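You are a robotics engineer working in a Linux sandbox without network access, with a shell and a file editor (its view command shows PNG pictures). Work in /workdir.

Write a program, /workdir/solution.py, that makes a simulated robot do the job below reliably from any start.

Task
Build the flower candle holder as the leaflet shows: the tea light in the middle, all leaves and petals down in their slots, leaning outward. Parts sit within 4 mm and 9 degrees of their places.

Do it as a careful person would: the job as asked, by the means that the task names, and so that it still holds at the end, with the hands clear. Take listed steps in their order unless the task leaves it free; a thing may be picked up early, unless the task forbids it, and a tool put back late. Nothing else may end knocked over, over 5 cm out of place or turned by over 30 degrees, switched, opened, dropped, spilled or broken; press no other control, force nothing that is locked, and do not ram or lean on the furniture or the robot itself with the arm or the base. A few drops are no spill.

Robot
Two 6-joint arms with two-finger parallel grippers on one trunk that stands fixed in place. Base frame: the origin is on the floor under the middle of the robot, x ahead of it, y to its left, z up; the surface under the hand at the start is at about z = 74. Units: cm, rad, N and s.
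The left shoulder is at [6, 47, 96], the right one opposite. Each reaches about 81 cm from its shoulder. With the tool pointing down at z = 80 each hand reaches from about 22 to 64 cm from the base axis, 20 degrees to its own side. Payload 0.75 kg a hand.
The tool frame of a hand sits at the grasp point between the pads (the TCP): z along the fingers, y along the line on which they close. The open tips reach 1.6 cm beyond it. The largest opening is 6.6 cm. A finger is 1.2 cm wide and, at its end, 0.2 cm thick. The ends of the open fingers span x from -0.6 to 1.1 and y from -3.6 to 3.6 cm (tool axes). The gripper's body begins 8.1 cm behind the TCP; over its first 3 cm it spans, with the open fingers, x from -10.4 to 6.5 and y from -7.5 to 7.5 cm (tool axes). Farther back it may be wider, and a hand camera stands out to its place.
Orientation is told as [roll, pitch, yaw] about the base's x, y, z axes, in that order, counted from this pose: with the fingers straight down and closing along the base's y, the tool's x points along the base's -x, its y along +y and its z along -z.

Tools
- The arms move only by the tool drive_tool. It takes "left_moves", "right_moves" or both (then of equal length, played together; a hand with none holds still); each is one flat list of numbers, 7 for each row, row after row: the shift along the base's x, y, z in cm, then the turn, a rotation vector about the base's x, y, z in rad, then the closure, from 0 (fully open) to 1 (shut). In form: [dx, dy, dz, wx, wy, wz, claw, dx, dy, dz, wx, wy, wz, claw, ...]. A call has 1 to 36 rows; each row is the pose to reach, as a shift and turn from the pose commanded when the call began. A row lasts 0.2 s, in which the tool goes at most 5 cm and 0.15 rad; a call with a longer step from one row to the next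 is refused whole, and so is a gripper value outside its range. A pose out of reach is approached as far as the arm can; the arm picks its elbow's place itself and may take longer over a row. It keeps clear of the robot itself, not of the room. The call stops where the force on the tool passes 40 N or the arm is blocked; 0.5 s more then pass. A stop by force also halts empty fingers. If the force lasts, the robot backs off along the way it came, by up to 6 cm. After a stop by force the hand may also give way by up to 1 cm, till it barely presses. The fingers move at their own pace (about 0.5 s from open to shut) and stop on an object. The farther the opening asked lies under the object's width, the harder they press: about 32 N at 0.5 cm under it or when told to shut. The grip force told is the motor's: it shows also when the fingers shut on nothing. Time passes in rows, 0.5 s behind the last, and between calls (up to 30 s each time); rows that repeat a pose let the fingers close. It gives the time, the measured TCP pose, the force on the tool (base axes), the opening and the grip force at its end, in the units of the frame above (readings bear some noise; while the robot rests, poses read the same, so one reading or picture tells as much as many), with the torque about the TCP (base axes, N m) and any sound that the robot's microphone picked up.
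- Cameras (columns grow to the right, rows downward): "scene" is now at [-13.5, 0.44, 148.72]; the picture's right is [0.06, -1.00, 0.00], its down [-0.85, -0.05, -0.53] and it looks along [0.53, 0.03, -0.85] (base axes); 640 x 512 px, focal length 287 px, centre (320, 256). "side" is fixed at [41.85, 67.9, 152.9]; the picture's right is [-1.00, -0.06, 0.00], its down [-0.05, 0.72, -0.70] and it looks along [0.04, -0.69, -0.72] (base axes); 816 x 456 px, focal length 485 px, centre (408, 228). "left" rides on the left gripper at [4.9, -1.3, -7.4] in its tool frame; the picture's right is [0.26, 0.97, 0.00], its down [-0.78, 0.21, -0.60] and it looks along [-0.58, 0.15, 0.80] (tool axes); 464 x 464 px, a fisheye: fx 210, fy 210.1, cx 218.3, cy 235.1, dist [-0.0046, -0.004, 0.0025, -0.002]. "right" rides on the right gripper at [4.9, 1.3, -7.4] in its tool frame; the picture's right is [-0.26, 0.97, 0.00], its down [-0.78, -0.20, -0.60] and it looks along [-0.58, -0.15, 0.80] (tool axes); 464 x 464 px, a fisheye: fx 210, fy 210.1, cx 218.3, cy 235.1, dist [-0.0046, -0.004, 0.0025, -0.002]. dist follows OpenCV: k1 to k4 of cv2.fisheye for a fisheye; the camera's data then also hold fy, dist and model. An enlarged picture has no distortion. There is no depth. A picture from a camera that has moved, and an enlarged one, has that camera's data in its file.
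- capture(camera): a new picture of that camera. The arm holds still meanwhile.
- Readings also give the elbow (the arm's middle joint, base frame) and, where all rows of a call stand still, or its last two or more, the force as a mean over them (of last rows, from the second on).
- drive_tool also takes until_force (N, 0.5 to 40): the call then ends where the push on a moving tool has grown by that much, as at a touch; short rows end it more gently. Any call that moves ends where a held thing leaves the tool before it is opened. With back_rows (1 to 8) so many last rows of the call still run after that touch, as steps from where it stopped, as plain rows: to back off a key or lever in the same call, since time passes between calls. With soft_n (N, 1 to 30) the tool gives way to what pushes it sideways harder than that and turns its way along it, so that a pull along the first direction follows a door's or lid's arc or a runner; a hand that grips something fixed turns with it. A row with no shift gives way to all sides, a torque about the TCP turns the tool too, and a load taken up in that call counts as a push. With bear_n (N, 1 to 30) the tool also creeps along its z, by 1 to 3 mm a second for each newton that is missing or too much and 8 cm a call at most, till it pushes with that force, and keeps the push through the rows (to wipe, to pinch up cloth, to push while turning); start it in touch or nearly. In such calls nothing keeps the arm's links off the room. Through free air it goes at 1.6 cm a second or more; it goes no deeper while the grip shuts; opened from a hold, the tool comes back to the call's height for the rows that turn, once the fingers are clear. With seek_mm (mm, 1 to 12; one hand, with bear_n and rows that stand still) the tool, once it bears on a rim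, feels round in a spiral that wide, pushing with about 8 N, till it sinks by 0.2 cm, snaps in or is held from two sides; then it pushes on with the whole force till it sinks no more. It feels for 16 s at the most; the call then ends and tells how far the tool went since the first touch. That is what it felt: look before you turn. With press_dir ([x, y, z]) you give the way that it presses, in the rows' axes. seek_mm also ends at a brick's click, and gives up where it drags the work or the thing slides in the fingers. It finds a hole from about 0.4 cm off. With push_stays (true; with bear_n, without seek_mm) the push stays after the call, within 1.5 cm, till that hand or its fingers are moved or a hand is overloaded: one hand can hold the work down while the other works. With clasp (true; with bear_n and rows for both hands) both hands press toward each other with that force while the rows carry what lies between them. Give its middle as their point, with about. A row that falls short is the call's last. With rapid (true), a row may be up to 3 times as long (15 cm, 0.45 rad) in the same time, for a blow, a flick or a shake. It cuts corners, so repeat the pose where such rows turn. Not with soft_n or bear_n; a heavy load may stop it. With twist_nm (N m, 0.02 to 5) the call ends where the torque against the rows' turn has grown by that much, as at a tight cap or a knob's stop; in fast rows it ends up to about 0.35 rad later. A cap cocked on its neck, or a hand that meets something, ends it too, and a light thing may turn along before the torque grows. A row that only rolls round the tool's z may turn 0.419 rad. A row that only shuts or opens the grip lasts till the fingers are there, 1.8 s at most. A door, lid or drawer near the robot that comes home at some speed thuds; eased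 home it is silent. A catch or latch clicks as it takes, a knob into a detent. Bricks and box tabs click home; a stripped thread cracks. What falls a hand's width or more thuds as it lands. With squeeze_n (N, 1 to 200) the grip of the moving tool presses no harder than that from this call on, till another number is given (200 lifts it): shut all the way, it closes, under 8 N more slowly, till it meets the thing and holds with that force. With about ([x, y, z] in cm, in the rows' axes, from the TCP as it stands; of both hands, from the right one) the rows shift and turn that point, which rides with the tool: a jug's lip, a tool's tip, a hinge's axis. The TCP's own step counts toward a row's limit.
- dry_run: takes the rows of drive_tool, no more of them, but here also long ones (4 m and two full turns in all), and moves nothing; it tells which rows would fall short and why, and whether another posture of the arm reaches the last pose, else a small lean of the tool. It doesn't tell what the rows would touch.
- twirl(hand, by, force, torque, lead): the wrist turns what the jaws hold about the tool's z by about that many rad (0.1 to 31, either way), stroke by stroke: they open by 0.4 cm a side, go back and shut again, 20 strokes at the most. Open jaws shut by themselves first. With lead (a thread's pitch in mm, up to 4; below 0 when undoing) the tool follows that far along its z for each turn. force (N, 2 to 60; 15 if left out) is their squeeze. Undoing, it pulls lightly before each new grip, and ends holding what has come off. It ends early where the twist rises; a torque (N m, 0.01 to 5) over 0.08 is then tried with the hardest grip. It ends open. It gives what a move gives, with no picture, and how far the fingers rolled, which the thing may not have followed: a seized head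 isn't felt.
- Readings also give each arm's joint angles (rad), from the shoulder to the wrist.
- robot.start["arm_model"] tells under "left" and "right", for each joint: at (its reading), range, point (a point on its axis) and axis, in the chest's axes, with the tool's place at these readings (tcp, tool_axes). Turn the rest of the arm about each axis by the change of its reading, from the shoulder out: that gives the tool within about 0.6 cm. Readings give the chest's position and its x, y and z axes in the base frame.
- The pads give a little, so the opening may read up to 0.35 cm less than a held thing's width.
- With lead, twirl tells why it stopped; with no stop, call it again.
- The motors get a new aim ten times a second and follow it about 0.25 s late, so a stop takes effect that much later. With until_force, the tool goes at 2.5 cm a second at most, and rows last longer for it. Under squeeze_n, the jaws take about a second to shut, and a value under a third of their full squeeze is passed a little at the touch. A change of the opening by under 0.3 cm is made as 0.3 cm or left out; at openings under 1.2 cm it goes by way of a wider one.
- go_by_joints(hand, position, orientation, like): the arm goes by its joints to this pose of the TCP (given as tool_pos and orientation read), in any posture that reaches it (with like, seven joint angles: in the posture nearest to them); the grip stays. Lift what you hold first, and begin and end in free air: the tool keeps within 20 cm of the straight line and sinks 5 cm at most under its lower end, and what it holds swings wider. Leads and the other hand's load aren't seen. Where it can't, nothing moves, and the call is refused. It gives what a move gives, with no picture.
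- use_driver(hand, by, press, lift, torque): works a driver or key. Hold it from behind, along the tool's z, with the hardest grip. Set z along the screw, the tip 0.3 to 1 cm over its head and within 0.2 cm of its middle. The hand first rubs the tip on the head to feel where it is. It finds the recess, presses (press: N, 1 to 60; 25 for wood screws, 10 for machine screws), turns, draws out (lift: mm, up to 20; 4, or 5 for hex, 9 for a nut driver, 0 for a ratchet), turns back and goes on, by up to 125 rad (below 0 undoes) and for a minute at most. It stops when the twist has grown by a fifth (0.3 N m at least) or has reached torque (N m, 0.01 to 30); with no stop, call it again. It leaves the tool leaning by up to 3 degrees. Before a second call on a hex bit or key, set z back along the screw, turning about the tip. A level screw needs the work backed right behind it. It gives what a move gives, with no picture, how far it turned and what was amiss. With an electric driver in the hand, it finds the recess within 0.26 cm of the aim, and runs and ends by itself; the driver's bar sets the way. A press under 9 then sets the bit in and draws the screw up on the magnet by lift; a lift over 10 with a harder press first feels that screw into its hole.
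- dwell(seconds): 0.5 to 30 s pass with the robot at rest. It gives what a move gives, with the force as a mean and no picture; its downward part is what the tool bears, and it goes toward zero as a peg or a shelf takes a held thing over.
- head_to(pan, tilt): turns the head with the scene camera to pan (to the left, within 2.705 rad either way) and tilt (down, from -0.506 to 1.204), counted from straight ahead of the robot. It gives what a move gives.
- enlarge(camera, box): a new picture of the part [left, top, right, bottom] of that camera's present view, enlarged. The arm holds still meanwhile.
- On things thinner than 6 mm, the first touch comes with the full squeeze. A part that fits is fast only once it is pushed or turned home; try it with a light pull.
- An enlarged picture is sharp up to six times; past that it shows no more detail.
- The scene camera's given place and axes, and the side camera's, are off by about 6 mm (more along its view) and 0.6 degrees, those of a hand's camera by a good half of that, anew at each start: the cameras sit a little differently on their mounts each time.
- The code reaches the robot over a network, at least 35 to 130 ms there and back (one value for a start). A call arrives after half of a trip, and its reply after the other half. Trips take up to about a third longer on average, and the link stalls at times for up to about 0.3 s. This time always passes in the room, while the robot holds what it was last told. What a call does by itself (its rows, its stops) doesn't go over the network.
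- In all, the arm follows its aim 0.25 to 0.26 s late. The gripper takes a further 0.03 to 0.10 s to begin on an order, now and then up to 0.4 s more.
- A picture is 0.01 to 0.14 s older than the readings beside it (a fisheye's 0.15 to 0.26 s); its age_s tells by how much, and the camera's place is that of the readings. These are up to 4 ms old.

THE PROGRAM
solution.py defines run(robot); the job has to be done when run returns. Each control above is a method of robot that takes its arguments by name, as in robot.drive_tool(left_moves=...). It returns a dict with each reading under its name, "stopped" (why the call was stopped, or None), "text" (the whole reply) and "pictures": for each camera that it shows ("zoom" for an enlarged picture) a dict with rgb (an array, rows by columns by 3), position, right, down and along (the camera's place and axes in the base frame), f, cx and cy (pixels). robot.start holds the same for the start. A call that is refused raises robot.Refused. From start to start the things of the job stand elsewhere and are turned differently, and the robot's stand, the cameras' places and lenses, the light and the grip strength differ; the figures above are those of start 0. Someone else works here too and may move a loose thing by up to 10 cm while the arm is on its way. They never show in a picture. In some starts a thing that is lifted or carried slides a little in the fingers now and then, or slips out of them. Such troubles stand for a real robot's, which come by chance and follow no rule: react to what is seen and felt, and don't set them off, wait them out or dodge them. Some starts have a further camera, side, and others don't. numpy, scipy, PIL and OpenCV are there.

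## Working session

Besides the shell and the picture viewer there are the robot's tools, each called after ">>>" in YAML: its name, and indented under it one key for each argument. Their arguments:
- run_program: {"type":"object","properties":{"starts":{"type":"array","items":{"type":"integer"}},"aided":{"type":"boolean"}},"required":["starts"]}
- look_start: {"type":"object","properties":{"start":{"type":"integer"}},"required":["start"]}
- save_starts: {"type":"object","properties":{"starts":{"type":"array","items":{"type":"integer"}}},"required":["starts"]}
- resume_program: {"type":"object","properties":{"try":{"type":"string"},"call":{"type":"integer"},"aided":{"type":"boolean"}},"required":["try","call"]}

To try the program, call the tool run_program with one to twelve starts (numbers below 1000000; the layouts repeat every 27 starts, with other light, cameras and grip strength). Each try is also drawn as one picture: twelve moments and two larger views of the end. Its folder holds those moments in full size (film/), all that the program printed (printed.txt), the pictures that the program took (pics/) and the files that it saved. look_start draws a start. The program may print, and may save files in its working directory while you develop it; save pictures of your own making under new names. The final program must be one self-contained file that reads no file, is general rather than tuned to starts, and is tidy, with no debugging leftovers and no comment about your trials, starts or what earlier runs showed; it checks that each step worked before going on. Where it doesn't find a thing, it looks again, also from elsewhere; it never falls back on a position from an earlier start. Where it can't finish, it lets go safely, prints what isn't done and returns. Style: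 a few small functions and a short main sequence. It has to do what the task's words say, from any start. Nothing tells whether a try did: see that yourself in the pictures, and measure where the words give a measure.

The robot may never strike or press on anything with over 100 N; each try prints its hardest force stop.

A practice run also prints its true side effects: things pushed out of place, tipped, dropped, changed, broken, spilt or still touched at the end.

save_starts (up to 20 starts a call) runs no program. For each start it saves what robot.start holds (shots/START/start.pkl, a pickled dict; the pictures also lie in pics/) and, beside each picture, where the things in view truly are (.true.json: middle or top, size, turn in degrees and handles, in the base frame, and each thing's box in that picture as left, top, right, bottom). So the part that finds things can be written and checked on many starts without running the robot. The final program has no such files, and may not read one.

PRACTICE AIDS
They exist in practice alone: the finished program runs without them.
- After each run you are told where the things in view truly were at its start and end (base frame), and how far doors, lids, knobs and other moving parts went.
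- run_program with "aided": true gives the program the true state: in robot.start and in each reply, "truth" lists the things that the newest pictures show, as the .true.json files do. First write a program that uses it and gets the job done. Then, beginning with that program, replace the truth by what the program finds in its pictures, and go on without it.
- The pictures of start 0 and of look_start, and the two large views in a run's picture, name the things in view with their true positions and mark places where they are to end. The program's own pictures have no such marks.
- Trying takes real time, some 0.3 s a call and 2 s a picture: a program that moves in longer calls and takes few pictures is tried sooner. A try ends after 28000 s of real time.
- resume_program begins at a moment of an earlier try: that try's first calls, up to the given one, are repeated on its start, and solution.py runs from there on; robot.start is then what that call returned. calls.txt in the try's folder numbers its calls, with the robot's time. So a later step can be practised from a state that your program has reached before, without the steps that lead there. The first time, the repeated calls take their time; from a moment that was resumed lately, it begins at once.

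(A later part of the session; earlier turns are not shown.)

```bash
cd /workdir; cp solution.py /tmp/debug_045.py; cd dev; python strip.py; cd ..; wc solution.py; sed -n 1,420p solution.py
```

```text
1466 lines
unused def run
undefined set()
 1466  8386 70029 solution.py
"""Builds the flower candle holder: tea light, five leaves, five petals.

Poses are 4x4 matrices in the robot's base frame; lengths are in cm.
"""
import itertools
from collections import namedtuple

import cv2
import numpy as np
from scipy.interpolate import CubicSpline
from scipy.optimize import linear_sum_assignment
from scipy.spatial import KDTree
from scipy.spatial.transform import Rotation

# ---------------------------------------------------------------- geometry

DOWN = np.diag([-1.0, 1.0, -1.0])


def pose(place=(0, 0, 0), turn=(0, 0, 0)):
    matrix = np.eye(4)
    matrix[:3, :3] = cv2.Rodrigues(np.array(turn, float))[0]
    matrix[:3, 3] = place
    return matrix


def frame(axes, place):
    return pose(place, Rotation.from_matrix(axes).as_rotvec())


def inverse(matrix):
    return np.linalg.inv(matrix)


def apply(matrix, points):
    return np.asarray(points, float) @ matrix[:3, :3].T + matrix[:3, 3]


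def turn_of(matrix):
    return Rotation.from_matrix(matrix[:3, :3]).as_rotvec()


def angle_between(a, b):
    return np.arccos(np.clip((np.sum(a[:3, :3] * b[:3, :3]) - 1) / 2, -1, 1))


def heading(matrix):
    return np.arctan2(matrix[1, 0], matrix[0, 0])


def upright(place, yaw=0.0):
    return pose(place, (0, 0, yaw))


def raised(matrix, height):
    return pose((0, 0, height)) @ matrix


def swung(degrees, about):
    """A turn about the y axis through a point."""
    return pose(about, (0, np.radians(degrees), 0)) @ pose(np.negative(about))


def aim(place, azimuth=0.0, pitch=0.0, roll=0.0, twist=0.0):
    """Tool at a place, fingers leaning from straight down toward an azimuth (degrees)."""
    turn = Rotation.from_euler('ZXY', [azimuth, roll, -pitch], degrees=True).as_matrix()
    return frame(turn @ DOWN, place) @ upright((0, 0, 0), np.radians(twist))


def circle(radius, z, count=60):
    angle = np.linspace(0, 2 * np.pi, count, endpoint=False)
    return np.c_[radius * np.cos(angle), radius * np.sin(angle), np.full(count, z)]


def box(xs, ys, zs):
    return np.array(list(itertools.product(xs, ys, zs)), float)


def slab(length, width, heights):
    return box((-length / 2, length / 2), (-width / 2, width / 2), heights)


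# ---------------------------------------------------------------- the kit

UNSEEN, FINGER, DARK, CLOTH, CREAM, WOOD, WAX, GREEN, PINK = range(9)

# The outline of a union of convex pieces, with the colours expected on its two sides.
Shape = namedtuple('Shape', 'pieces inside outside by_warmth', defaults=[False])
Part = namedtuple('Part', 'name colour shape solid face waist width depth tab slots rests')

TABLE_TOP, STAND_TOP, BASE_TOP = 74.0, 75.8, 76.4
STAND_SLOTS = [(-4.5, -8), (-4.5, 0), (-4.5, 8), (4.5, -4), (4.5, 4)]
BASE_RADIUS, HOLE_DEPTH = 6.3, 0.7
LIGHT_RADIUS, LIGHT_HEIGHT = 1.9, 1.65
TAB_LENGTH, TAB_THICKNESS, SLOT_PLAY = 1.3, 0.5, 0.04
TAB_MIDDLE = (0, 0, -0.6)
SLOUCH = swung(3, TAB_MIDDLE)  # a free part leans outward by its slot's play


def blade_surface(length, widths, leans, thickness, cupping, squareness):
    """Rings of points along a blade that rises from the origin and leans toward x."""
    def along(values, where):
        return CubicSpline(np.linspace(0, 1, len(values)), values)(where)

    station = np.linspace(0, 0.99, 30)[:, None]
    share, fine = np.sin(station * np.pi / 2), np.linspace(0.0025, 0.9975, 200)
    spine = np.r_[0, np.cumsum(np.exp(1j * along(leans, fine)))] * length / len(fine)
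    spine = np.interp(share, np.linspace(0, 1, len(spine)), spine)
    width, depth = along([*widths, 0], station), along(thickness, share) / 2
    ring = circle(1, 0, 24)[:, :2].T
    across, through = np.sign(ring) * np.abs(ring) ** squareness
    y = width * across
    off = depth * width / np.hypot(width, depth / 2) * through - along(cupping, share) * y ** 2
    point = spine + 1j * off * np.exp(1j * along(leans, share))
    return np.stack([point.imag, y, point.real], -1)


def resting(solid, waist, swing, roll):
    """The pose of a thing that lies swung and rolled (degrees) on the plane z = 0, its waist over the origin."""
    turned = pose(turn=(np.radians(roll), 0, 0)) @ swung(swing, (0, 0, 0)) @ pose(-waist)
    return raised(turned, -apply(turned, solid)[:, 2].min())


def make_part(name, colour, tab_width, slot_radius, first_slot, rests, *blade):
    rings = blade_surface(*blade)
    tab = np.vstack([slab(TAB_THICKNESS, tab_width, (0, 0.2 - TAB_LENGTH)),
                     slab(TAB_THICKNESS - 0.24, tab_width - 0.24, (-TAB_LENGTH,))])
    pieces = [tab] + [np.vstack(pair) for pair in zip(rings, rings[1:])]
    widest = rings[rings[:, 0, 1].argmax(), 0]
    slots = [upright((0, 0, 0), np.radians(first_slot + 72 * k)) @ pose((slot_radius, 0, 0)) for k in range(5)]
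    others = [c for c in (DARK, CLOTH, CREAM, WOOD, WAX, GREEN, PINK) if c != colour]
    solid, waist = np.vstack([tab, *rings[::2, ::3]]), widest * (1, 0, 1)
    return Part(name, colour, Shape(pieces, [colour], others), solid, rings[3:22:2, 4:9:2].reshape(-1, 3), waist,
                2 * widest[1], TAB_LENGTH, tab_width, slots, [resting(solid, waist, *rest) for rest in rests])


def make_light():
    solid, waist = np.vstack([circle(LIGHT_RADIUS, z, 24) for z in (0, -LIGHT_HEIGHT)]), np.array([0, 0, -0.8])
    wax = Shape([circle(1.82, 0)], [WAX], [FINGER, DARK, CLOTH, CREAM, WOOD], True)
    return Part('tea light', WAX, wax, solid, circle(0.9, 0, 12), waist, 2 * LIGHT_RADIUS, HOLE_DEPTH, None,
                [pose((0, 0, LIGHT_HEIGHT - HOLE_DEPTH))], [resting(solid, waist, swing, 0) for swing in (0, 90)])


# Of the ways to lie or lean, the first is the one from which a thing can be taken to be put in.
LEAF = make_part('leaf', GREEN, 1.2, 4.9, 36, [(48, 0), (-152, 0), (50, 47), (50, -47)], 6.5,
                 (.621, .743, 1.166, 1.484, 1.433, 1.21, .871, .522, .237, .106),
                 (-.106, .502, 1.107, 1.248, 1.324), (.511, .432, .386), (-.006, -.004, -.146), 0.59)
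PETAL = make_part('petal', PINK, 1.6, 3.1, 0,
                  [(57, 0), (-138, 0), (57, 60), (57, -60), (57, 100), (57, -100)], 7.307,
                  (.819, .997, 1.582, 2.203, 2.489, 2.448, 2.236, 1.819, 1.282, .562),
                  (.003, .356, .826, .948, .953), (.504, .645, .52), (.057, .032, .076), 0.86)
LIGHT = make_light()
KIT = LIGHT, LEAF, PETAL

RIM = Shape([np.vstack([circle(6.0, 0), circle(BASE_RADIUS, -0.3)])], [CREAM, WOOD], [DARK, CLOTH])


def placed(shape, where):
    return shape._replace(pieces=[apply(where, piece) for piece in shape.pieces])


def blade_of(part):
    return part.shape._replace(pieces=part.shape.pieces[1:])


def slot_shape(part, numbers):
    mouth = slab(TAB_THICKNESS + SLOT_PLAY, part.tab + SLOT_PLAY, (0,))
    return Shape([apply(part.slots[k], mouth) for k in numbers], [DARK], [CREAM, WOOD])


def fingertips(opening):
    tip = np.array([(-.2, 0, 1.58), (.8, 0, 1.58), (-.2, .16, 1.58), (.8, .16, 1.58),
                    (-.75, .15, 0), (.95, .15, 0), (-.4, .95, 0), (1.12, .87, 0)]) + (0, opening / 2, 0)
    return Shape([tip, tip * (1, -1, 1)], [FINGER, DARK], [CLOTH, CREAM, WOOD, WAX, GREEN, PINK])


# ---------------------------------------------------------------- pictures

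class View:
    """An enlarged picture with its camera and a colour class for every pixel."""

    def __init__(self, picture, gain=1.0, mount=(0, 0, 0)):
        axes = np.array([picture['right'], picture['down'], picture['along']]).T
        self.camera = frame(axes, picture['position']) @ pose(mount)
        self.focal, self.centre = picture['f'], np.array([picture['cx'], picture['cy']])
        self.rgb = cv2.GaussianBlur((picture['rgb'] * gain).astype(np.float32), (0, 0), 0.7)
        self.classes = classify(self.rgb)

    def depth(self, points):
        return np.maximum(apply(inverse(self.camera), points)[..., 2], 0.5)

    def project(self, points):
        local = apply(inverse(self.camera), points)
        return self.centre + self.focal * local[..., :2] / np.maximum(local[..., 2:], 0.5)

    def classes_at(self, points):
        return sample(self.classes, self.project(points), cv2.INTER_NEAREST)

    def hide(self, shape, where, margin):
        """Blanks out a thing that is accounted for, with a margin in pixels."""
        self.classes[cv2.dilate(outline(self, shape, where)[2], np.ones((2 * margin + 1,) * 2)) > 0] = UNSEEN


def sample(image, pixels, how=cv2.INTER_LINEAR):
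    found = cv2.remap(image, np.atleast_2d(pixels[..., 0]).astype(np.float32),
                      np.atleast_2d(pixels[..., 1]).astype(np.float32), how)
    return found.reshape(pixels.shape[:-1] + image.shape[2:])


def warmth_of(rgb):
    return (rgb[..., 0] - rgb[..., 2]) / (rgb.max(-1) + 15)


def classify(rgb):
    red, green, blue = rgb.transpose(2, 0, 1)
    top, warmth = rgb.max(2), warmth_of(rgb)
    scale = top + 15
    rules = [(GREEN, (green - np.maximum(red, blue) > 0.1 * scale) & (top > 30)),
             (PINK, (red - green > 0.13 * scale) & (blue - green > -0.04 * scale) & (top > 50)),
             (DARK, top < 52),
             (WAX, warmth > 0.58),
             (CLOTH, warmth < -0.04),
             (DARK, top < 0.68 * cv2.dilate(top, np.ones((9, 9), np.uint8))),
             (WOOD, warmth > 0.28)]
    classes = np.select([test for _, test in rules], [name for name, _ in rules], CREAM).astype(np.uint8)
    blobs = cv2.connectedComponents(((top < 52) & (classes == DARK)).astype(np.uint8))[1]
    from_border = np.setdiff1d(np.r_[blobs[-1], blobs[:, 0], blobs[:, -1]], 0)
    classes[np.isin(blobs, from_border)] = FINGER
    return classes


def white_balance(view):
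    """Channel gains that give the table cloth its usual blue."""
    grid = box(np.arange(28, 62, 0.5), np.arange(-45, 45, 0.5), (TABLE_TOP,))
    colours = sample(view.rgb, view.project(grid))
    colours = colours[colours.max(1) > 55]
    warmth = (colours[:, 0] - colours[:, 2]) / colours.max(1)
    cloth = np.median(colours[warmth < np.percentile(warmth, 70)], axis=0)
    return np.array([0.85, 1.0, 1.17]) * cloth[1] / cloth


def outline(view, shape, where):
    """Points of a shape that lie on its outline in a picture, their outward normals there, and its mask."""
    mask = np.zeros(view.classes.shape, np.uint8)
    points, normals = [np.zeros((0, 3))], [np.zeros((0, 2))]
    for piece in shape.pieces:
        pixels = view.project(apply(where, piece)).astype(np.float32)
        first = cv2.convexHull(pixels, returnPoints=False).ravel()
        second = np.roll(first, -1)
        cv2.fillConvexPoly(mask, (pixels[first] * 16).astype(np.int32), 1, shift=4)
        sides = pixels[second] - pixels[first]
        lengths = np.linalg.norm(sides, axis=1) + 1e-6
        marks = np.arange(1.5, lengths.sum(), max(3, lengths.sum() / 200))
        side = np.searchsorted(np.cumsum(lengths), marks).clip(0, len(sides) - 1)
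        left = ((np.cumsum(lengths)[side] - marks) / lengths[side])[:, None]
        points.append(piece[first[side]] * left + piece[second[side]] * (1 - left))
        normals.append(sides[side, ::-1] * (1, -1) / lengths[side, None])
    points, normals = np.vstack(points), np.vstack(normals)
    beyond = view.project(apply(where, points)) + 1.8 * normals
    free = (beyond > 4).all(1) & (beyond < np.array(mask.shape[::-1]) - 5).all(1)
    free[free] = mask[tuple(beyond[free].round().astype(int).T[::-1])] == 0
    return points[free], normals[free], mask


def match_edges(view, shape, where, reach, lowest=-np.inf):
    """Outline points that have a fitting edge within reach (cm): points, normals, edge pixels, number sought."""
    points, normals, _ = outline(view, shape, where)
    points, normals = points[points[:, 2] > lowest], normals[points[:, 2] > lowest]
    if not len(points):
        return points, normals, normals, 0
    pixels = view.project(apply(where, points))
    span = int(max(2, reach * view.focal / view.depth(apply(where, points)).mean())) + 3
    steps = np.arange(-span, span + 0.1, 0.5)
    lines = pixels[:, None] + steps[:, None] * normals[:, None]
    classes, colours = sample(view.classes, lines, cv2.INTER_NEAREST), sample(view.rgb, lines)
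    if shape.by_warmth:
        colours = 350 * warmth_of(colours)[..., None]
    fitting = np.isin(classes[:, :-10], shape.inside) & np.isin(classes[:, 10:], shape.outside)
    slope = np.linalg.norm(np.gradient(colours, axis=1), axis=2)
    strength = slope[:, 5:-5] * fitting * (1 - 0.6 * np.abs(steps[5:-5]) / span)
    near = strength.argmax(1)[:, None] + np.arange(2, 9)
    weights = np.take_along_axis(slope, near, 1) ** 3 + 1e-9
    edges = pixels + normals * ((steps[near] * weights).sum(1) / weights.sum(1))[:, None]
    good = strength.max(1) > 3
    in_sight = good | np.isin(classes[:, 2 * span - 6:2 * span + 7], shape.inside + shape.outside).all(1)
    return points[good], normals[good], edges[good], max(in_sight.sum(), len(points) / 4)


def fit(views, shapes, start, slack, reaches, pivot=(0, 0, 0), prior=None, lowest=-np.inf):
    """The pose at which the shapes lie on the pictures' edges, and the share of their outline that does.

    slack tells how far it may be from the prior: degrees about and cm along its own axes, at the pivot.
    """
    where, about = start, pose(pivot)
    prior = start if prior is None else prior
    stiffness = 1 / np.r_[np.radians(slack[:3]), slack[3:]]
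    for reach in reaches:
        matches = [(view, *match_edges(view, shape, where, reach, lowest)) for view in views for shape in shapes]
        for _ in range(4):
            off = inverse(prior @ about) @ where @ about
            rows, gaps, hits = [np.diag(stiffness)], [-stiffness * np.r_[turn_of(off), off[:3, 3]]], 0
            for view, points, normals, edges, _ in matches:
                pixels = view.project(apply(where, points))
                gap = ((edges - pixels) * normals).sum(1)
                pull = np.stack([((view.project(apply(where, points + step)) - pixels) * normals).sum(1)
                                 for step in 0.01 * np.eye(3)], 1) / 0.01
                tolerance = np.maximum(0.6, reach / 3 * np.linalg.norm(pull, axis=1))
                weight = 0.7 / np.hypot(tolerance, gap)
                rows.append(np.c_[np.cross(points - pivot, pull), pull] * weight[:, None])
                gaps.append(gap * weight)
                hits += (np.abs(gap) < 1.5 * tolerance).sum()
            step = np.linalg.lstsq(np.vstack(rows), np.concatenate(gaps), rcond=None)[0]
            where = where @ about @ pose(step[3:], step[:3]) @ inverse(about)
    return where, hits / max(1, sum(match[-1] for match in matches))


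def template_of(view, shape, where):
    """Rates pixels in a shape's colour: for it where it covers them, against it just outside."""
    mask = outline(view, shape, where)[2]
    return (1.7 * mask - 0.7 * cv2.dilate(mask, np.ones((11, 11), np.uint8))).astype(np.float32)


def slide_onto(view, shape, where, radius):
    """Shifts a pose across the line of sight, by up to radius (cm), to where the picture shows the shape."""
    template = template_of(view, shape, where)
    if not template.any():
        return where
    depth = view.depth(where[:3, 3])
    reach = int(np.clip(radius * view.focal / depth, 1, 200))
    seen = np.pad(np.isin(view.classes, shape.inside), reach).astype(np.float32)
    scores = cv2.matchTemplate(seen, template, cv2.TM_CCORR)
    offsets = np.mgrid[-reach:reach + 1, -reach:reach + 1][::-1].reshape(2, -1).T
    best = offsets[(scores.ravel() * (1 - 0.3 * (offsets ** 2).sum(1) / reach ** 2)).argmax()]
    return pose(view.camera[:3, :2] @ best * depth / view.focal) @ where


# ---------------------------------------------------------------- arms

UPPER_ARM, FOREARM, HAND = np.array([5.955, 0, 30.0]), 30.0, 19.98
CRANK = np.arctan2(UPPER_ARM[0], UPPER_ARM[2])
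LOWEST = np.array([-3.05, -1.81, CRANK + 0.15, -3.05, 0.1, -3.05])
HIGHEST = np.array([3.05, 1.22, 3.1, 3.05, 2.19, 3.05])
USUAL_LAGS = np.array([(-3, -46, -14, -3, -3, -2), (3, -5, -3, 3, 3, 2)]) / 1000
LAG_SPREAD = np.array([3, 10, 5, 1, 1, 1]) / 1000
LAG_PER_CM = np.outer((-0.9, -0.28), (0, 1, 0, 0, 0, 0)) / 1000  # the shoulder sags more with the reach
FULL_OPENING, SQUEEZE, TRAVEL_HEIGHT = 6.6, 30, 90.0
WIDE_BOX = [100, 45, 340, 285]


class Trouble(Exception):
    """A step did not work out."""


class Arm:
    """One arm with its gripper and hand camera; makes up for the sag and friction of its soft joints."""

    def __init__(self, robot, hand):
        self.robot, self.hand, self.reading = robot, hand, robot.start
        self.side = 1 if hand == 'left' else -1
        self.shoulder = np.add(robot.start['arm_model'][hand]['point'][1], robot.start['chest position'])
        self.lens = robot.start['pictures'][hand]
        self.command, self.adrift, self.lags, self.claw = self.angles, False, USUAL_LAGS.copy(), 0.0
        self.gain, self.mount = 1.0, np.zeros(3)
        self.part, self.hold, self.gripped, self.missed = None, None, 0.0, []

    @property
    def tool(self):
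        turn = Rotation.from_euler('xyz', self.reading[self.hand + '_orientation']).as_matrix()
        return frame(turn @ DOWN, self.reading[self.hand + '_tool_pos'])

    @property
    def angles(self):
        return self.solve(self.tool)

    @property
    def opening(self):
        return self.reading[self.hand + '_width']

    @property
    def held(self):
        """The pose of the thing in the fingers; 'hold' is the tool's pose in that thing's frame."""
        return self.tool @ inverse(self.hold)

    def forward(self, q):
        return (upright(self.shoulder, q[0]) @ pose(turn=(0, q[1], 0)) @ pose(UPPER_ARM, (0, q[2], 0))
                @ upright((0, 0, FOREARM), q[3]) @ pose(turn=(0, q[4], 0)) @ upright((0, 0, HAND), q[5]))

    def solve(self, tool):
        """Joint angles for a tool pose, elbow up; the arm comes out straight if the pose is too far."""
        x, y, z = tool[:3, 3] - HAND * tool[:3, 2] - self.shoulder
        upper = np.linalg.norm(UPPER_ARM)
        bend = np.arccos(min(1, (x * x + y * y + z * z - upper ** 2 - FOREARM ** 2) / (2 * upper * FOREARM)))
        lean = np.arctan2(np.hypot(x, y), z) - np.arctan2(FOREARM * np.sin(bend), upper + FOREARM * np.cos(bend))
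        waist = np.arctan2(y, x)
        wrist = (pose(turn=(0, 0, waist)) @ pose(turn=(0, lean + bend, 0))).T[:3, :3] @ tool[:3, :3]
        return np.array([waist, lean - CRANK, bend + CRANK, np.arctan2(wrist[1, 2], wrist[0, 2]),
                         np.arccos(min(1, wrist[2, 2])), np.arctan2(wrist[2, 1], -wrist[2, 0])])

    def strain(self, tool):
        """How awkward a pose is: 0 if easy, about 1 near a limit, infinite beyond one."""
        q = self.solve(tool)
        room = np.minimum(q - LOWEST, HIGHEST - q)
        if room.min() < 0.02:
            return np.inf
        return np.sum(np.maximum(0, 1 - room / (0.1, 0.1, 0.6, 0.2, 0.4, 0.2)) ** 2) * 2

    def strain_near(self, tool):
        """The mean strain at a pose and on the ways to it."""
        return (2 * self.strain(tool) + self.strain(raised(tool, 6)) + self.strain(tool @ pose((0, 0, -7)))) / 4

    def reluctance(self, tool):
        """The cost of trying a grip like one that has failed."""
        return sum(6 * np.exp(-(angle_between(tool, other) / 0.5) ** 2 - np.sum((tool - other)[:3, 3] ** 2) / 16)
                   for other in self.missed)

    def rows_for(self, a, b, pace):
        """How many rows the way from one posture to another takes."""
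        a, b = self.forward(a), self.forward(b)
        return max(np.linalg.norm((b - a)[:3, 3]) / pace, np.linalg.norm(turn_of(b @ inverse(a))) / 0.12)
```

```bash
cd /workdir; sed -n 420,860p solution.py
```

```text
    def play(self, path, **options):
        """Drives through a list of joint commands, with further ones between those that lie far apart."""
        path = [self.command] + [np.clip(q, LOWEST, HIGHEST) for q in path]
        path = [q for a, b in zip(path, path[1:]) for q in np.linspace(a, b, int(self.rows_for(a, b, 4) / 1.1) + 2)[1:]]
        for first in range(0, len(path), 36):
            begin, rows = self.forward(self.command), []
            for q in path[first:first + 36]:
                tool = self.forward(q)
                rows += [*(tool - begin)[:3, 3], *turn_of(tool @ inverse(begin)), self.claw]
            self.reading = self.robot.drive_tool(**{self.hand + '_moves': [float(v) for v in rows]}, **options)
            self.command, self.adrift = q, self.adrift or 'out of reach' in self.reading['text']
            if self.reading['stopped']:
                self.command = self.angles
                raise Trouble(f"{self.hand} arm stopped: {self.reading['stopped']}")

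    def line(self, start, end, pace):
        """Joint angles from start to end, with the tool's height changing evenly."""
        marks = np.linspace(start, end, 13)
        path = np.linspace(start, end, int(12 * max(self.rows_for(a, b, pace) for a, b in zip(marks, marks[1:]))) + 2)
        for q, height in zip(path, np.linspace(self.forward(start)[2, 3], self.forward(end)[2, 3], len(path))):
            q[:3] = self.solve(raised(self.forward(q), height - self.forward(q)[2, 3]))[:3]
        return path

    def move_joints(self, q, pace=3.5, free=True):
        """Brings the joints to q, leading each by its lag. In free air it ends with their friction unloaded."""
        q = np.clip(q, LOWEST, HIGHEST)
        path, moving = self.line(self.angles, q, pace), np.abs(q - self.angles) > 0.0005
        way = (path[-1] > path[-2]).astype(int), np.arange(6)
        reach = np.linalg.norm((apply(self.forward(q), (0, 0, -10)) - self.shoulder)[:2])
        lags = self.lags + LAG_PER_CM * (reach - 50)
        rest = q + lags.mean(0)
        self.play([np.where(moving, step + lags[way], rest) for step in (*path, q, q)] + [rest] * free)
        if free:
            self.lags[way] += 0.5 * moving * (q - self.angles).clip(-0.01, 0.01)
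            self.lags = self.lags.clip(USUAL_LAGS - LAG_SPREAD, USUAL_LAGS + LAG_SPREAD)

    def move(self, tool, pace=3.5, free=True):
        if self.strain(tool) == np.inf:
            raise Trouble(f'{self.hand} arm cannot reach {tool[:3, 3].round(1)}')
        self.move_joints(self.solve(tool), pace, free)

    def lean(self, force):
        """Presses down about so many newtons harder, by the shoulder's spring."""
        self.play([self.command + (0, 0.01 * force * share, 0, 0, 0, 0) for share in (0.25, 0.5, 0.75, 1, 1)])

    def wiggle(self):
        """Lets the hand circle outward by a few millimetres and back, under the same pressure."""
        turn = np.linspace(0, 7 * np.pi, 36)
        swing = np.sin(turn / 7) * np.exp(1j * turn)
        self.play([self.command + (0.007 * s.real, 0, 0, 0, 0.016 * s.imag, 0) for s in swing])

    def touch_down(self):
        """Lowers the hand by small steps until it stays behind or meets a push."""
        start, push = self.tool, np.inf
        for depth in np.arange(0.25, 2.5, 0.25):
            self.move(raised(start, -depth), 0.3, free=False)
            before, push = push, self.reading[self.hand + '_force'][2]
            if self.tool[2, 3] > start[2, 3] - depth + 0.3 or push > before + 5:
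                break
        self.move_joints(self.angles)

    def rise(self, height=TRAVEL_HEIGHT):
        """Straight up, as far as the arm's reach allows."""
        if self.tool[2, 3] < height - 1:
            self.move_joints(self.solve(raised(self.tool, height - self.tool[2, 3])), 2.5)

    def travel(self, tool):
        """Up, across and down to a pose."""
        self.rise()
        if self.adrift:
            self.reset(self.command)
        self.move_joints(self.solve(raised(tool, max(0, TRAVEL_HEIGHT - tool[2, 3]))))
        if tool[2, 3] < TRAVEL_HEIGHT:
            self.move(tool, 2.5)

    def park(self):
        self.travel(aim((32, 48 * self.side, TRAVEL_HEIGHT), 0, 20))
        self.reset(self.command)

    def reset(self, q):
        """Goes to a posture by an absolute command; after a move that fell short, the commanded pose is unknown."""
        tool, self.adrift = self.forward(q), False
        self.reading = self.robot.go_by_joints(
            hand=self.hand, position=tool[:3, 3].tolist(), like=np.insert(q, 2, 0).tolist(),
            orientation=Rotation.from_matrix(tool[:3, :3] @ DOWN).as_euler('xyz').tolist())
        self.command = q

    def open(self, opening=FULL_OPENING):
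        self.claw, self.part = max(0.0, 1 - opening / FULL_OPENING), None
        self.play([self.command] * 3)

    def squeeze(self, force):
        self.claw = 1.0
        self.play([self.command] * 6, squeeze_n=force)

    def grasp(self, part, where, width):
        """Shuts the fingers on a thing and checks that they have it by the expected width."""
        self.squeeze(SQUEEZE)
        if not width - 0.5 < self.opening < width + (0.1 if width == part.width else 0.5):
            self.open()
            raise Trouble(f'the fingers have missed the {part.name}')
        self.part, self.hold, self.gripped, self.missed = part, inverse(where) @ self.tool, self.opening, []

    def release(self, width):
        """Stops pressing, lets go of a thing and backs off."""
        self.move_joints(self.angles)
        self.open(width + 1.2)
        self.move_joints(self.solve(self.tool @ pose((0, 0, -4))), 1)

    def look(self, window=WIDE_BOX):
        return View(self.robot.enlarge(camera=self.hand, box=window)['pictures']['zoom'], self.gain, self.mount)

    def look_closely(self, view, point, half=32):
        """A narrow picture round a point of an earlier view."""
        x, y, z = apply(inverse(view.camera), point)
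        scale = self.lens['f'] * np.arctan2(np.hypot(x, y), z) / np.hypot(x, y)
        u, v = np.clip((self.lens['cx'] + scale * x, self.lens['cy'] + scale * y), 60, 400)
        return self.look([int(u - half), int(v - half), int(u + half), int(v + half)])

    def calibrate(self):
        """Finds the camera's colour cast and its place relative to the fingers."""
        self.reset(self.solve(aim((38, 14 * self.side, 94), -30 * self.side, 15)))
        self.open()
        picture = self.robot.enlarge(camera=self.hand, box=[120, 120, 340, 340])['pictures']['zoom']
        self.gain = white_balance(View(picture))
        view = View(picture, self.gain)
        seen, _ = fit([view], [fingertips(self.opening)], self.tool, (.1, .1, .1, .5, .5, .5),
                      (1.0, .8, .6, .4, .3, .2, .1, .05))
        self.mount = view.camera[:3, :3].T @ (self.tool - seen)[:3, 3]


# ---------------------------------------------------------------- finding things

CELL = 0.25
MAP = np.stack(np.meshgrid(np.arange(21, 80, CELL), np.arange(-62, 62, CELL), indexing='ij'), -1)
Survey = namedtuple('Survey', 'base stock strays clutter')
TABLE_MIDDLE = np.array([42.0, 0.0, BASE_TOP])
ROBOT_FRONT = box((17.5,), np.arange(-56, 57, 2), (76, 80, 84))
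LYING_HEIGHT, FARTHEST = TABLE_TOP + 1.4, 68
LEAFLET_SLOPE = np.array([0.45, 0.0, 1.0])


def map_at(height):
    return np.dstack([MAP, np.full(MAP.shape[:2], height)])


def from_above(view, height):
    """The picture's colour classes on a map of the table at a given height."""
    return view.classes_at(map_at(height))


def share_in_ring(classes, colours, inner, outer):
    offsets = np.arange(-int(outer / CELL), int(outer / CELL) + 1) * CELL
    radius = np.hypot(offsets[:, None], offsets)
    ring = ((radius >= inner) & (radius <= outer)).astype(np.float32)
    return cv2.filter2D(np.isin(classes, colours).astype(np.float32), -1, ring / ring.sum())


def peak(scores, height, least, near, radius):
    scores = np.where(np.linalg.norm(MAP - near[:2], axis=2) < radius, scores, -np.inf)
    if scores.max() < least:
        return None
    return np.r_[MAP[np.unravel_index(scores.argmax(), scores.shape)], height]


def spot_base(view, near, radius, least):
    top = from_above(view, BASE_TOP)
    scores = (share_in_ring(top, [CREAM, WAX], 0, BASE_RADIUS) - 2 * share_in_ring(top, [CLOTH], 0, BASE_RADIUS - 0.8)
              - 2 * share_in_ring(top, [CREAM], BASE_RADIUS + 0.7, BASE_RADIUS + 3))
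    return peak(scores, BASE_TOP, least, near, radius)


def spot_light(view, height, near, radius):
    return peak(share_in_ring(from_above(view, height), [WAX], 0, LIGHT_RADIUS), height, 0.35, near, radius)


def patches(cells, least, most):
    """Middles of the connected patches of a map with an area between two limits, the nearest to the robot first."""
    count, blobs = cv2.connectedComponents(cv2.morphologyEx(cells.astype(np.uint8), cv2.MORPH_OPEN, np.ones((3, 3))))
    found = [MAP[blobs == blob] for blob in range(1, count)]
    return sorted((np.r_[patch.mean(0), LYING_HEIGHT] for patch in found
                   if least < len(patch) * CELL ** 2 < most and patch[:, 0].mean() < FARTHEST), key=tuple)


def leaflet_cells(view):
    """The part of the map that shows the leaflet, which stands at its far end."""
    pale = (from_above(view, LYING_HEIGHT) == CREAM).astype(np.uint8)
    cells = np.zeros_like(pale)
    for contour in cv2.findContours(cv2.morphologyEx(pale, cv2.MORPH_OPEN, np.ones((3, 3))), cv2.RETR_EXTERNAL,
                                    cv2.CHAIN_APPROX_NONE)[0]:
        if contour[:, 0, 1].max() == len(MAP) - 1:
            cv2.fillConvexPoly(cells, cv2.convexHull(contour), 1)
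    return cells > 0


def spot_strays(view, first, part, base):
    """Places of loose things of a kind, the leaflet's pictures aside.

    A tea light whose wax doesn't show is sought among what has changed since the first picture from the same place.
    """
    top = from_above(view, LYING_HEIGHT)
    found = patches((top == part.colour) & ~leaflet_cells(view), 2, 80)
    if found or part is not LIGHT or np.linalg.norm((view.camera - first.camera)[:3, 3]) > 1:
        return found
    now, before = (sample(each.rgb, each.project(map_at(LYING_HEIGHT))) for each in (view, first))
    changed = (np.abs(now - before).max(2) > 25) & ~np.isin(top, (CLOTH, FINGER, UNSEEN))
    return patches(changed & (np.linalg.norm(MAP - base[:2], axis=2) > BASE_RADIUS + 1), 2, 30)


def shows(view, part, where):
    return np.mean(view.classes_at(apply(where, part.face)) == part.colour)


def spot_stock(view, part):
    """Poses of the parts of one kind that stand in their stand."""
    top = from_above(view, STAND_TOP)
    wood = cv2.morphologyEx((top == WOOD).astype(np.uint8), cv2.MORPH_OPEN, np.ones((3, 3), np.uint8))
    count, blobs = cv2.connectedComponents(cv2.dilate(wood, np.ones((9, 9), np.uint8)) | (top == part.colour))
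    best = []
    for blob in range(1, count):
        cells = MAP[(blobs == blob) & (wood == 1)]
        if len(cells) * CELL ** 2 < 60:
            continue
        middle, (length, width), angle = cv2.minAreaRect(cells.astype(np.float32))
        for turn in (0, 180):
            stand = upright((*middle, STAND_TOP), np.radians(angle + turn + 90 * (length > width)))
            places = [stand @ pose((*slot, 0)) @ SLOUCH for slot in STAND_SLOTS]
            best = max(best, [place for place in places if shows(view, part, place) > 0.4],
                       key=lambda found: sum(shows(view, part, place) for place in found))
    return best


def survey(view, first, flower):
    """Where things lie, roughly, as a picture of the whole table shows them; None if the base doesn't show."""
    middle = flower.spot(view, TABLE_MIDDLE, 28, 0.1)
    if middle is None:
        return None
    base = upright(middle, heading(flower.pose))
    stock = {part.name: spot_stock(view, part) if part is not LIGHT else [] for part in KIT}
    wood = cv2.morphologyEx((from_above(view, STAND_TOP) == WOOD).astype(np.uint8), cv2.MORPH_OPEN, np.ones((5, 5)))
    stands = map_at(STAND_TOP)[::3, ::3][wood[::3, ::3] > 0]
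    leaflet = map_at(TABLE_TOP)[::6, ::6][(leaflet_cells(view) & leaflet_cells(first))[::6, ::6]]
    clutter = [ROBOT_FRONT, stands] + [leaflet + height * LEAFLET_SLOPE for height in range(1, 23, 3)]
    for part in KIT:
        clutter += [apply(place, part.solid[::2]) for place in stock[part.name]]
        for place in stock[part.name] + [base @ part.slots[k] @ SLOUCH for k in flower.filled[part.name]]:
            view.hide(part.shape, place, 4)
    strays = {part.name: spot_strays(view, first, part, middle) if flower.empty(part) else [] for part in KIT}
    return Survey(middle, stock, strays, np.vstack(clutter))


class Flower:
    """The base as last seen, and which of its seats are filled."""

    def __init__(self):
        self.pose = pose(TABLE_MIDDLE)
        self.filled = {part.name: set() for part in KIT}

    def empty(self, part):
        return [k for k in range(len(part.slots)) if k not in self.filled[part.name]]

    @property
    def level(self):
        """The base's pose for planning, flat on the table whatever the last picture's tilt."""
        return upright((*self.pose[:2, 3], BASE_TOP), heading(self.pose))

    @property
    def solid(self):
        """Points on the base and on the things that are in."""
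        base = [circle(radius, 0, int(8 * radius)) for radius in np.arange(BASE_RADIUS, 1, -0.8)]
        parts = [apply(part.slots[k] @ SLOUCH, part.solid) for part in KIT for k in self.filled[part.name]]
        return apply(self.pose, np.vstack([*base, circle(BASE_RADIUS, -1.2), *parts]))

    def shapes(self):
        """The rim and the empty slots, then the parts that are in."""
        return [RIM] + [slot_shape(part, self.empty(part)) for part in (LEAF, PETAL)] + [
            placed(blade_of(part), part.slots[k] @ SLOUCH) for part in (LEAF, PETAL) for k in self.filled[part.name]]

    def spot(self, view, near, radius, least):
        """The base's rough place in a picture, or None. The tea light marks it once it is in."""
        if self.empty(LIGHT):
            return spot_base(view, near, radius, least)
        light = spot_light(view, BASE_TOP + LIGHT.slots[0][2, 3], near, radius)
        return None if light is None else np.r_[light[:2], BASE_TOP]

    def evidence(self, view, where):
        """How well the empty and the filled slots show, were the base at a given pose."""
        return sum(shows(view, part, where @ slot) if k in self.filled[part.name] else
                   np.mean(view.classes_at(apply(where @ slot, slab(0.15, part.tab - 0.5, (0,)))) == DARK)
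                   for part in (LEAF, PETAL) for k, slot in enumerate(part.slots))

    def find(self, view, radius):
        """Looks for the base within a radius of where it was, turned any way."""
        middle = self.spot(view, self.pose[:3, 3], radius, -0.1)
        found = self.level if middle is None else upright(middle, heading(self.pose))
        rings = [RIM] + [placed(LIGHT.shape, LIGHT.slots[k]) for k in self.filled[LIGHT.name]]
        found = fit([view], rings, found, (1, 1, 0.1, 3, 3, 1), (1.5, 1.2, 0.9, 0.6, 0.4, 0.2))[0]
        yaw = max(np.radians(range(-180, 180, 2)),
                  key=lambda turn: self.evidence(view, found @ pose(turn=(0, 0, turn))) - 0.5 * abs(turn))
        found, share = fit([view], self.shapes(), found @ pose(turn=(0, 0, yaw)), (2, 2, 4, 1, 1, 1),
                           (0.4, 0.3, 0.2, 0.1, 0.05))
        if share < 0.4:
            raise Trouble('the base is not clearly seen')
        self.pose = found

    def hidden_in(self, view):
        """Blanks out the leaves and petals that are in, wherever they show in a picture."""
        found, share = fit([view], self.shapes(), self.level, (3, 3, 3, 1.5, 1.5, 1.5), (1.5, 1.2, .9, .6, .4, .2))
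        if share > 0.5:
            self.pose = found
        for part in (LEAF, PETAL):
            for k in self.filled[part.name]:
                view.hide(part.shape, self.pose @ part.slots[k] @ SLOUCH, 4)
        return view

    def track(self, views):
        """Follows the base through a small move of the camera."""
        found, share = fit(views[:1], self.shapes(), self.pose, (1, 1, 1, 1, 1, 1), (0.5, 0.3, 0.2, 0.1))
        if share < 0.4:
            raise Trouble('the base is no longer where it was')
        self.pose = fit(views, self.shapes()[:3], found, (.1, .1, .2, .1, .1, .03), (0.1, 0.05, 0.03))[0]


# ---------------------------------------------------------------- grips

# 'hold' is the tool's pose in the gripped thing's frame.
Grip = namedtuple('Grip', 'cost hold width')
FINGERTIP, PAD, CAMERA = np.array([(0.3, 0.0, 1.58), (0.25, 0.0, 1.1), (4.9, 0.0, -7.4)])
BODY = box((-10.4, 6.5), (-7.5, 7.5), (-20.0, -8.1))
GRIP_PLAY, BLADE_THICKNESS = 1.7, 0.6


def bearing(arm, place):
    return np.degrees(np.arctan2(*(place - arm.shoulder)[1::-1]))


def tip_at(place, azimuth, pitch):
    """The tool's pose with the middle of its fingertips at a place."""
    return aim(place, azimuth, pitch) @ pose(-FINGERTIP)


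def pinching(middle, width):
    """The tool's pose that has both pads on a thing's edges, given with its origin midway between them."""
    return middle @ pose((0, 0, width / 2 * abs(middle[1, 2])) - PAD)


def lean_of(tool):
    """How far the fingers lean from straight down toward x, in degrees."""
    return (np.degrees(np.arctan2(tool[0, 2], -tool[2, 2])) + 110) % 360 - 110


def placing_grips(part):
    """Grips with which a thing can be put in: on a blade's edges where it is widest, on the light's upper half."""
    if part is LIGHT:
        return [Grip((pitch / 15) ** 2 + (turn / 90) ** 2,
                     tip_at((0, 0, 0.5 * np.sin(np.radians(pitch)) - 0.8), turn, pitch), part.width)
                for turn in range(-90, 91, 15) for pitch in range(6, 46, 3)]
    return [Grip((pitch - 22) ** 2 / 100 + roll ** 2 / 80 + twist ** 2 / 150,
                 pinching(aim(part.waist, 0, pitch, roll, twist), part.width), part.width)
            for pitch in range(10, 39, 4) for roll in (0, -8, 8, -15, 15) for twist in (0, -7, 7, -14, 14)]


def fetching_grips(part):
    """Grips across a thing's waist or tab from all round, rated by how well it shows and can be laid down."""
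    pinches = [(part.waist, part.width, roll) for roll in (0, -8, 8)]
    pinches += [(TAB_MIDDLE, part.tab, roll) for roll in (0, -12, 12, -24, 24) if part is not LIGHT]
    grips = []
    for (point, width, roll), pitch, twist in itertools.product(pinches, range(-180, 180, 8), (0, np.pi)):
        hold = pinching(aim(point, 0, pitch) @ pose(turn=(np.radians(roll), 0, 0)) @ pose(turn=(0, 0, twist)), width)
        lean, hidden = lean_of(part.rests[0] @ hold) * np.cos(twist), -apply(inverse(hold), part.waist)[0]
        if part is not LIGHT or apply(hold, CAMERA)[2] > 2.5:  # the tea light is known by its wax
            grips.append(Grip(roll ** 2 / 200 + max(0, hidden) + max(0, -lean - 30, lean - 50) / 10, hold, width))
    return grips


def face_grips(part):
    """Grips on the two faces of a blade's outer half, for one that leans on its edge."""
    outward = part.solid[-1] * (1, 0, 1) - part.waist
    blade = pose(part.waist + outward / 3, (0, np.arctan2(outward[0], outward[2]), 0))
    return [Grip(3 + roll ** 2 / 200, blade @ aim((0, 0, 0), azimuth, pitch, roll) @ pose(-PAD), BLADE_THICKNESS)
            for azimuth in (-90, 90) for pitch in range(-180, 180, 10) for roll in (0, -12, 12) if part is not LIGHT]


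PLACING_GRIPS = {part.name: placing_grips(part) for part in KIT}
FETCHING_GRIPS = {part.name: fetching_grips(part) + face_grips(part) for part in KIT}


def crowding(tool, obstacles, width, floor=TABLE_TOP):
    """The cost of nearing obstacles or the floor, for a gripper whose wedge-shaped fingers close on a width."""
    x, y, z = apply(inverse(tool), obstacles).T
    y, back, opening = np.abs(y), FINGERTIP[2] - z, min(FULL_OPENING, width + GRIP_PLAY)
    fingers = np.max([-back, back - 10, np.abs(x - 0.3) - 0.6 - 0.15 * back,
                      width / 2 - y, 0.92 * (y - opening / 2 - 0.2) - 0.4 * back], 0).min()
    body = np.max([z + 7.2, np.abs(x + 2) - 8.5, y - 7.5], 0).min()
    tips, underside = (apply(tool, points)[..., 2].min() - floor for points in (fingertips(opening).pieces, BODY))
    return 15 * min(0, fingers - 0.7) ** 2 + 20 * min(0, tips) ** 2 + 4 * min(0, body - 2, underside - 2) ** 2


def facing(arm, seat, hold):
    """The round tea light's seat, turned so that the hand points away from its shoulder."""
    return upright(seat[:3, 3], np.radians(bearing(arm, seat[:3, 3]) + 180) - heading(hold))


def seat_strain(arm, part, seat, hold):
    """How awkward it is to bring a hold to a seat, which may turn out to lie a little differently."""
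    if part is LIGHT:
        return arm.strain_near(pose((seat[:3, 3] - arm.shoulder) * (0.035, 0.035, 0)) @ facing(arm, seat, hold) @ hold)
    turned = [min(12, arm.strain(seat @ pose(turn=(0, -0.09, yaw)) @ hold)) for yaw in (-0.11, 0.11)]
    return (arm.strain_near(seat @ hold) + np.mean(turned)) / 2


# ---------------------------------------------------------------- taking things

def stands(where):
    return where[2, 2] > 0.95


def lowest_point(part, where):
    return apply(where, part.solid)[:, 2].min()


def see_loose(view, part, guess, radius):
    """The pose of a thing that lies or stands within a radius of a guess."""
    if part is LIGHT:
        shape, slack, lowest = part.shape, (5, 5, 0.1), -np.inf
    elif stands(guess):
        shape, slack, lowest = blade_of(part), (3, 1.2, 2), 0.3
    else:
        shape, slack, lowest = part.shape, (2.5 + radius,) * 3, -np.inf
    reaches = (0.8, 0.6) * (radius > 1) + (0.4, 0.3, 0.2, 0.1, 0.05)
    start = slide_onto(view, shape, guess, radius)
    where, share = fit([view], [shape], start, (*slack, 3, 3, 3), reaches, part.waist, lowest=lowest)
    if share < 0.45:
        raise Trouble(f'the {part.name} is not where it was')
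    return where


def see_held(part, guess, views, lowest=-np.inf):
    """The pose of a held part, which may have swung between the pads; it doesn't show below 'lowest'."""
    slack, tries = (2, 3, 2, .2, .2, .2), []
```

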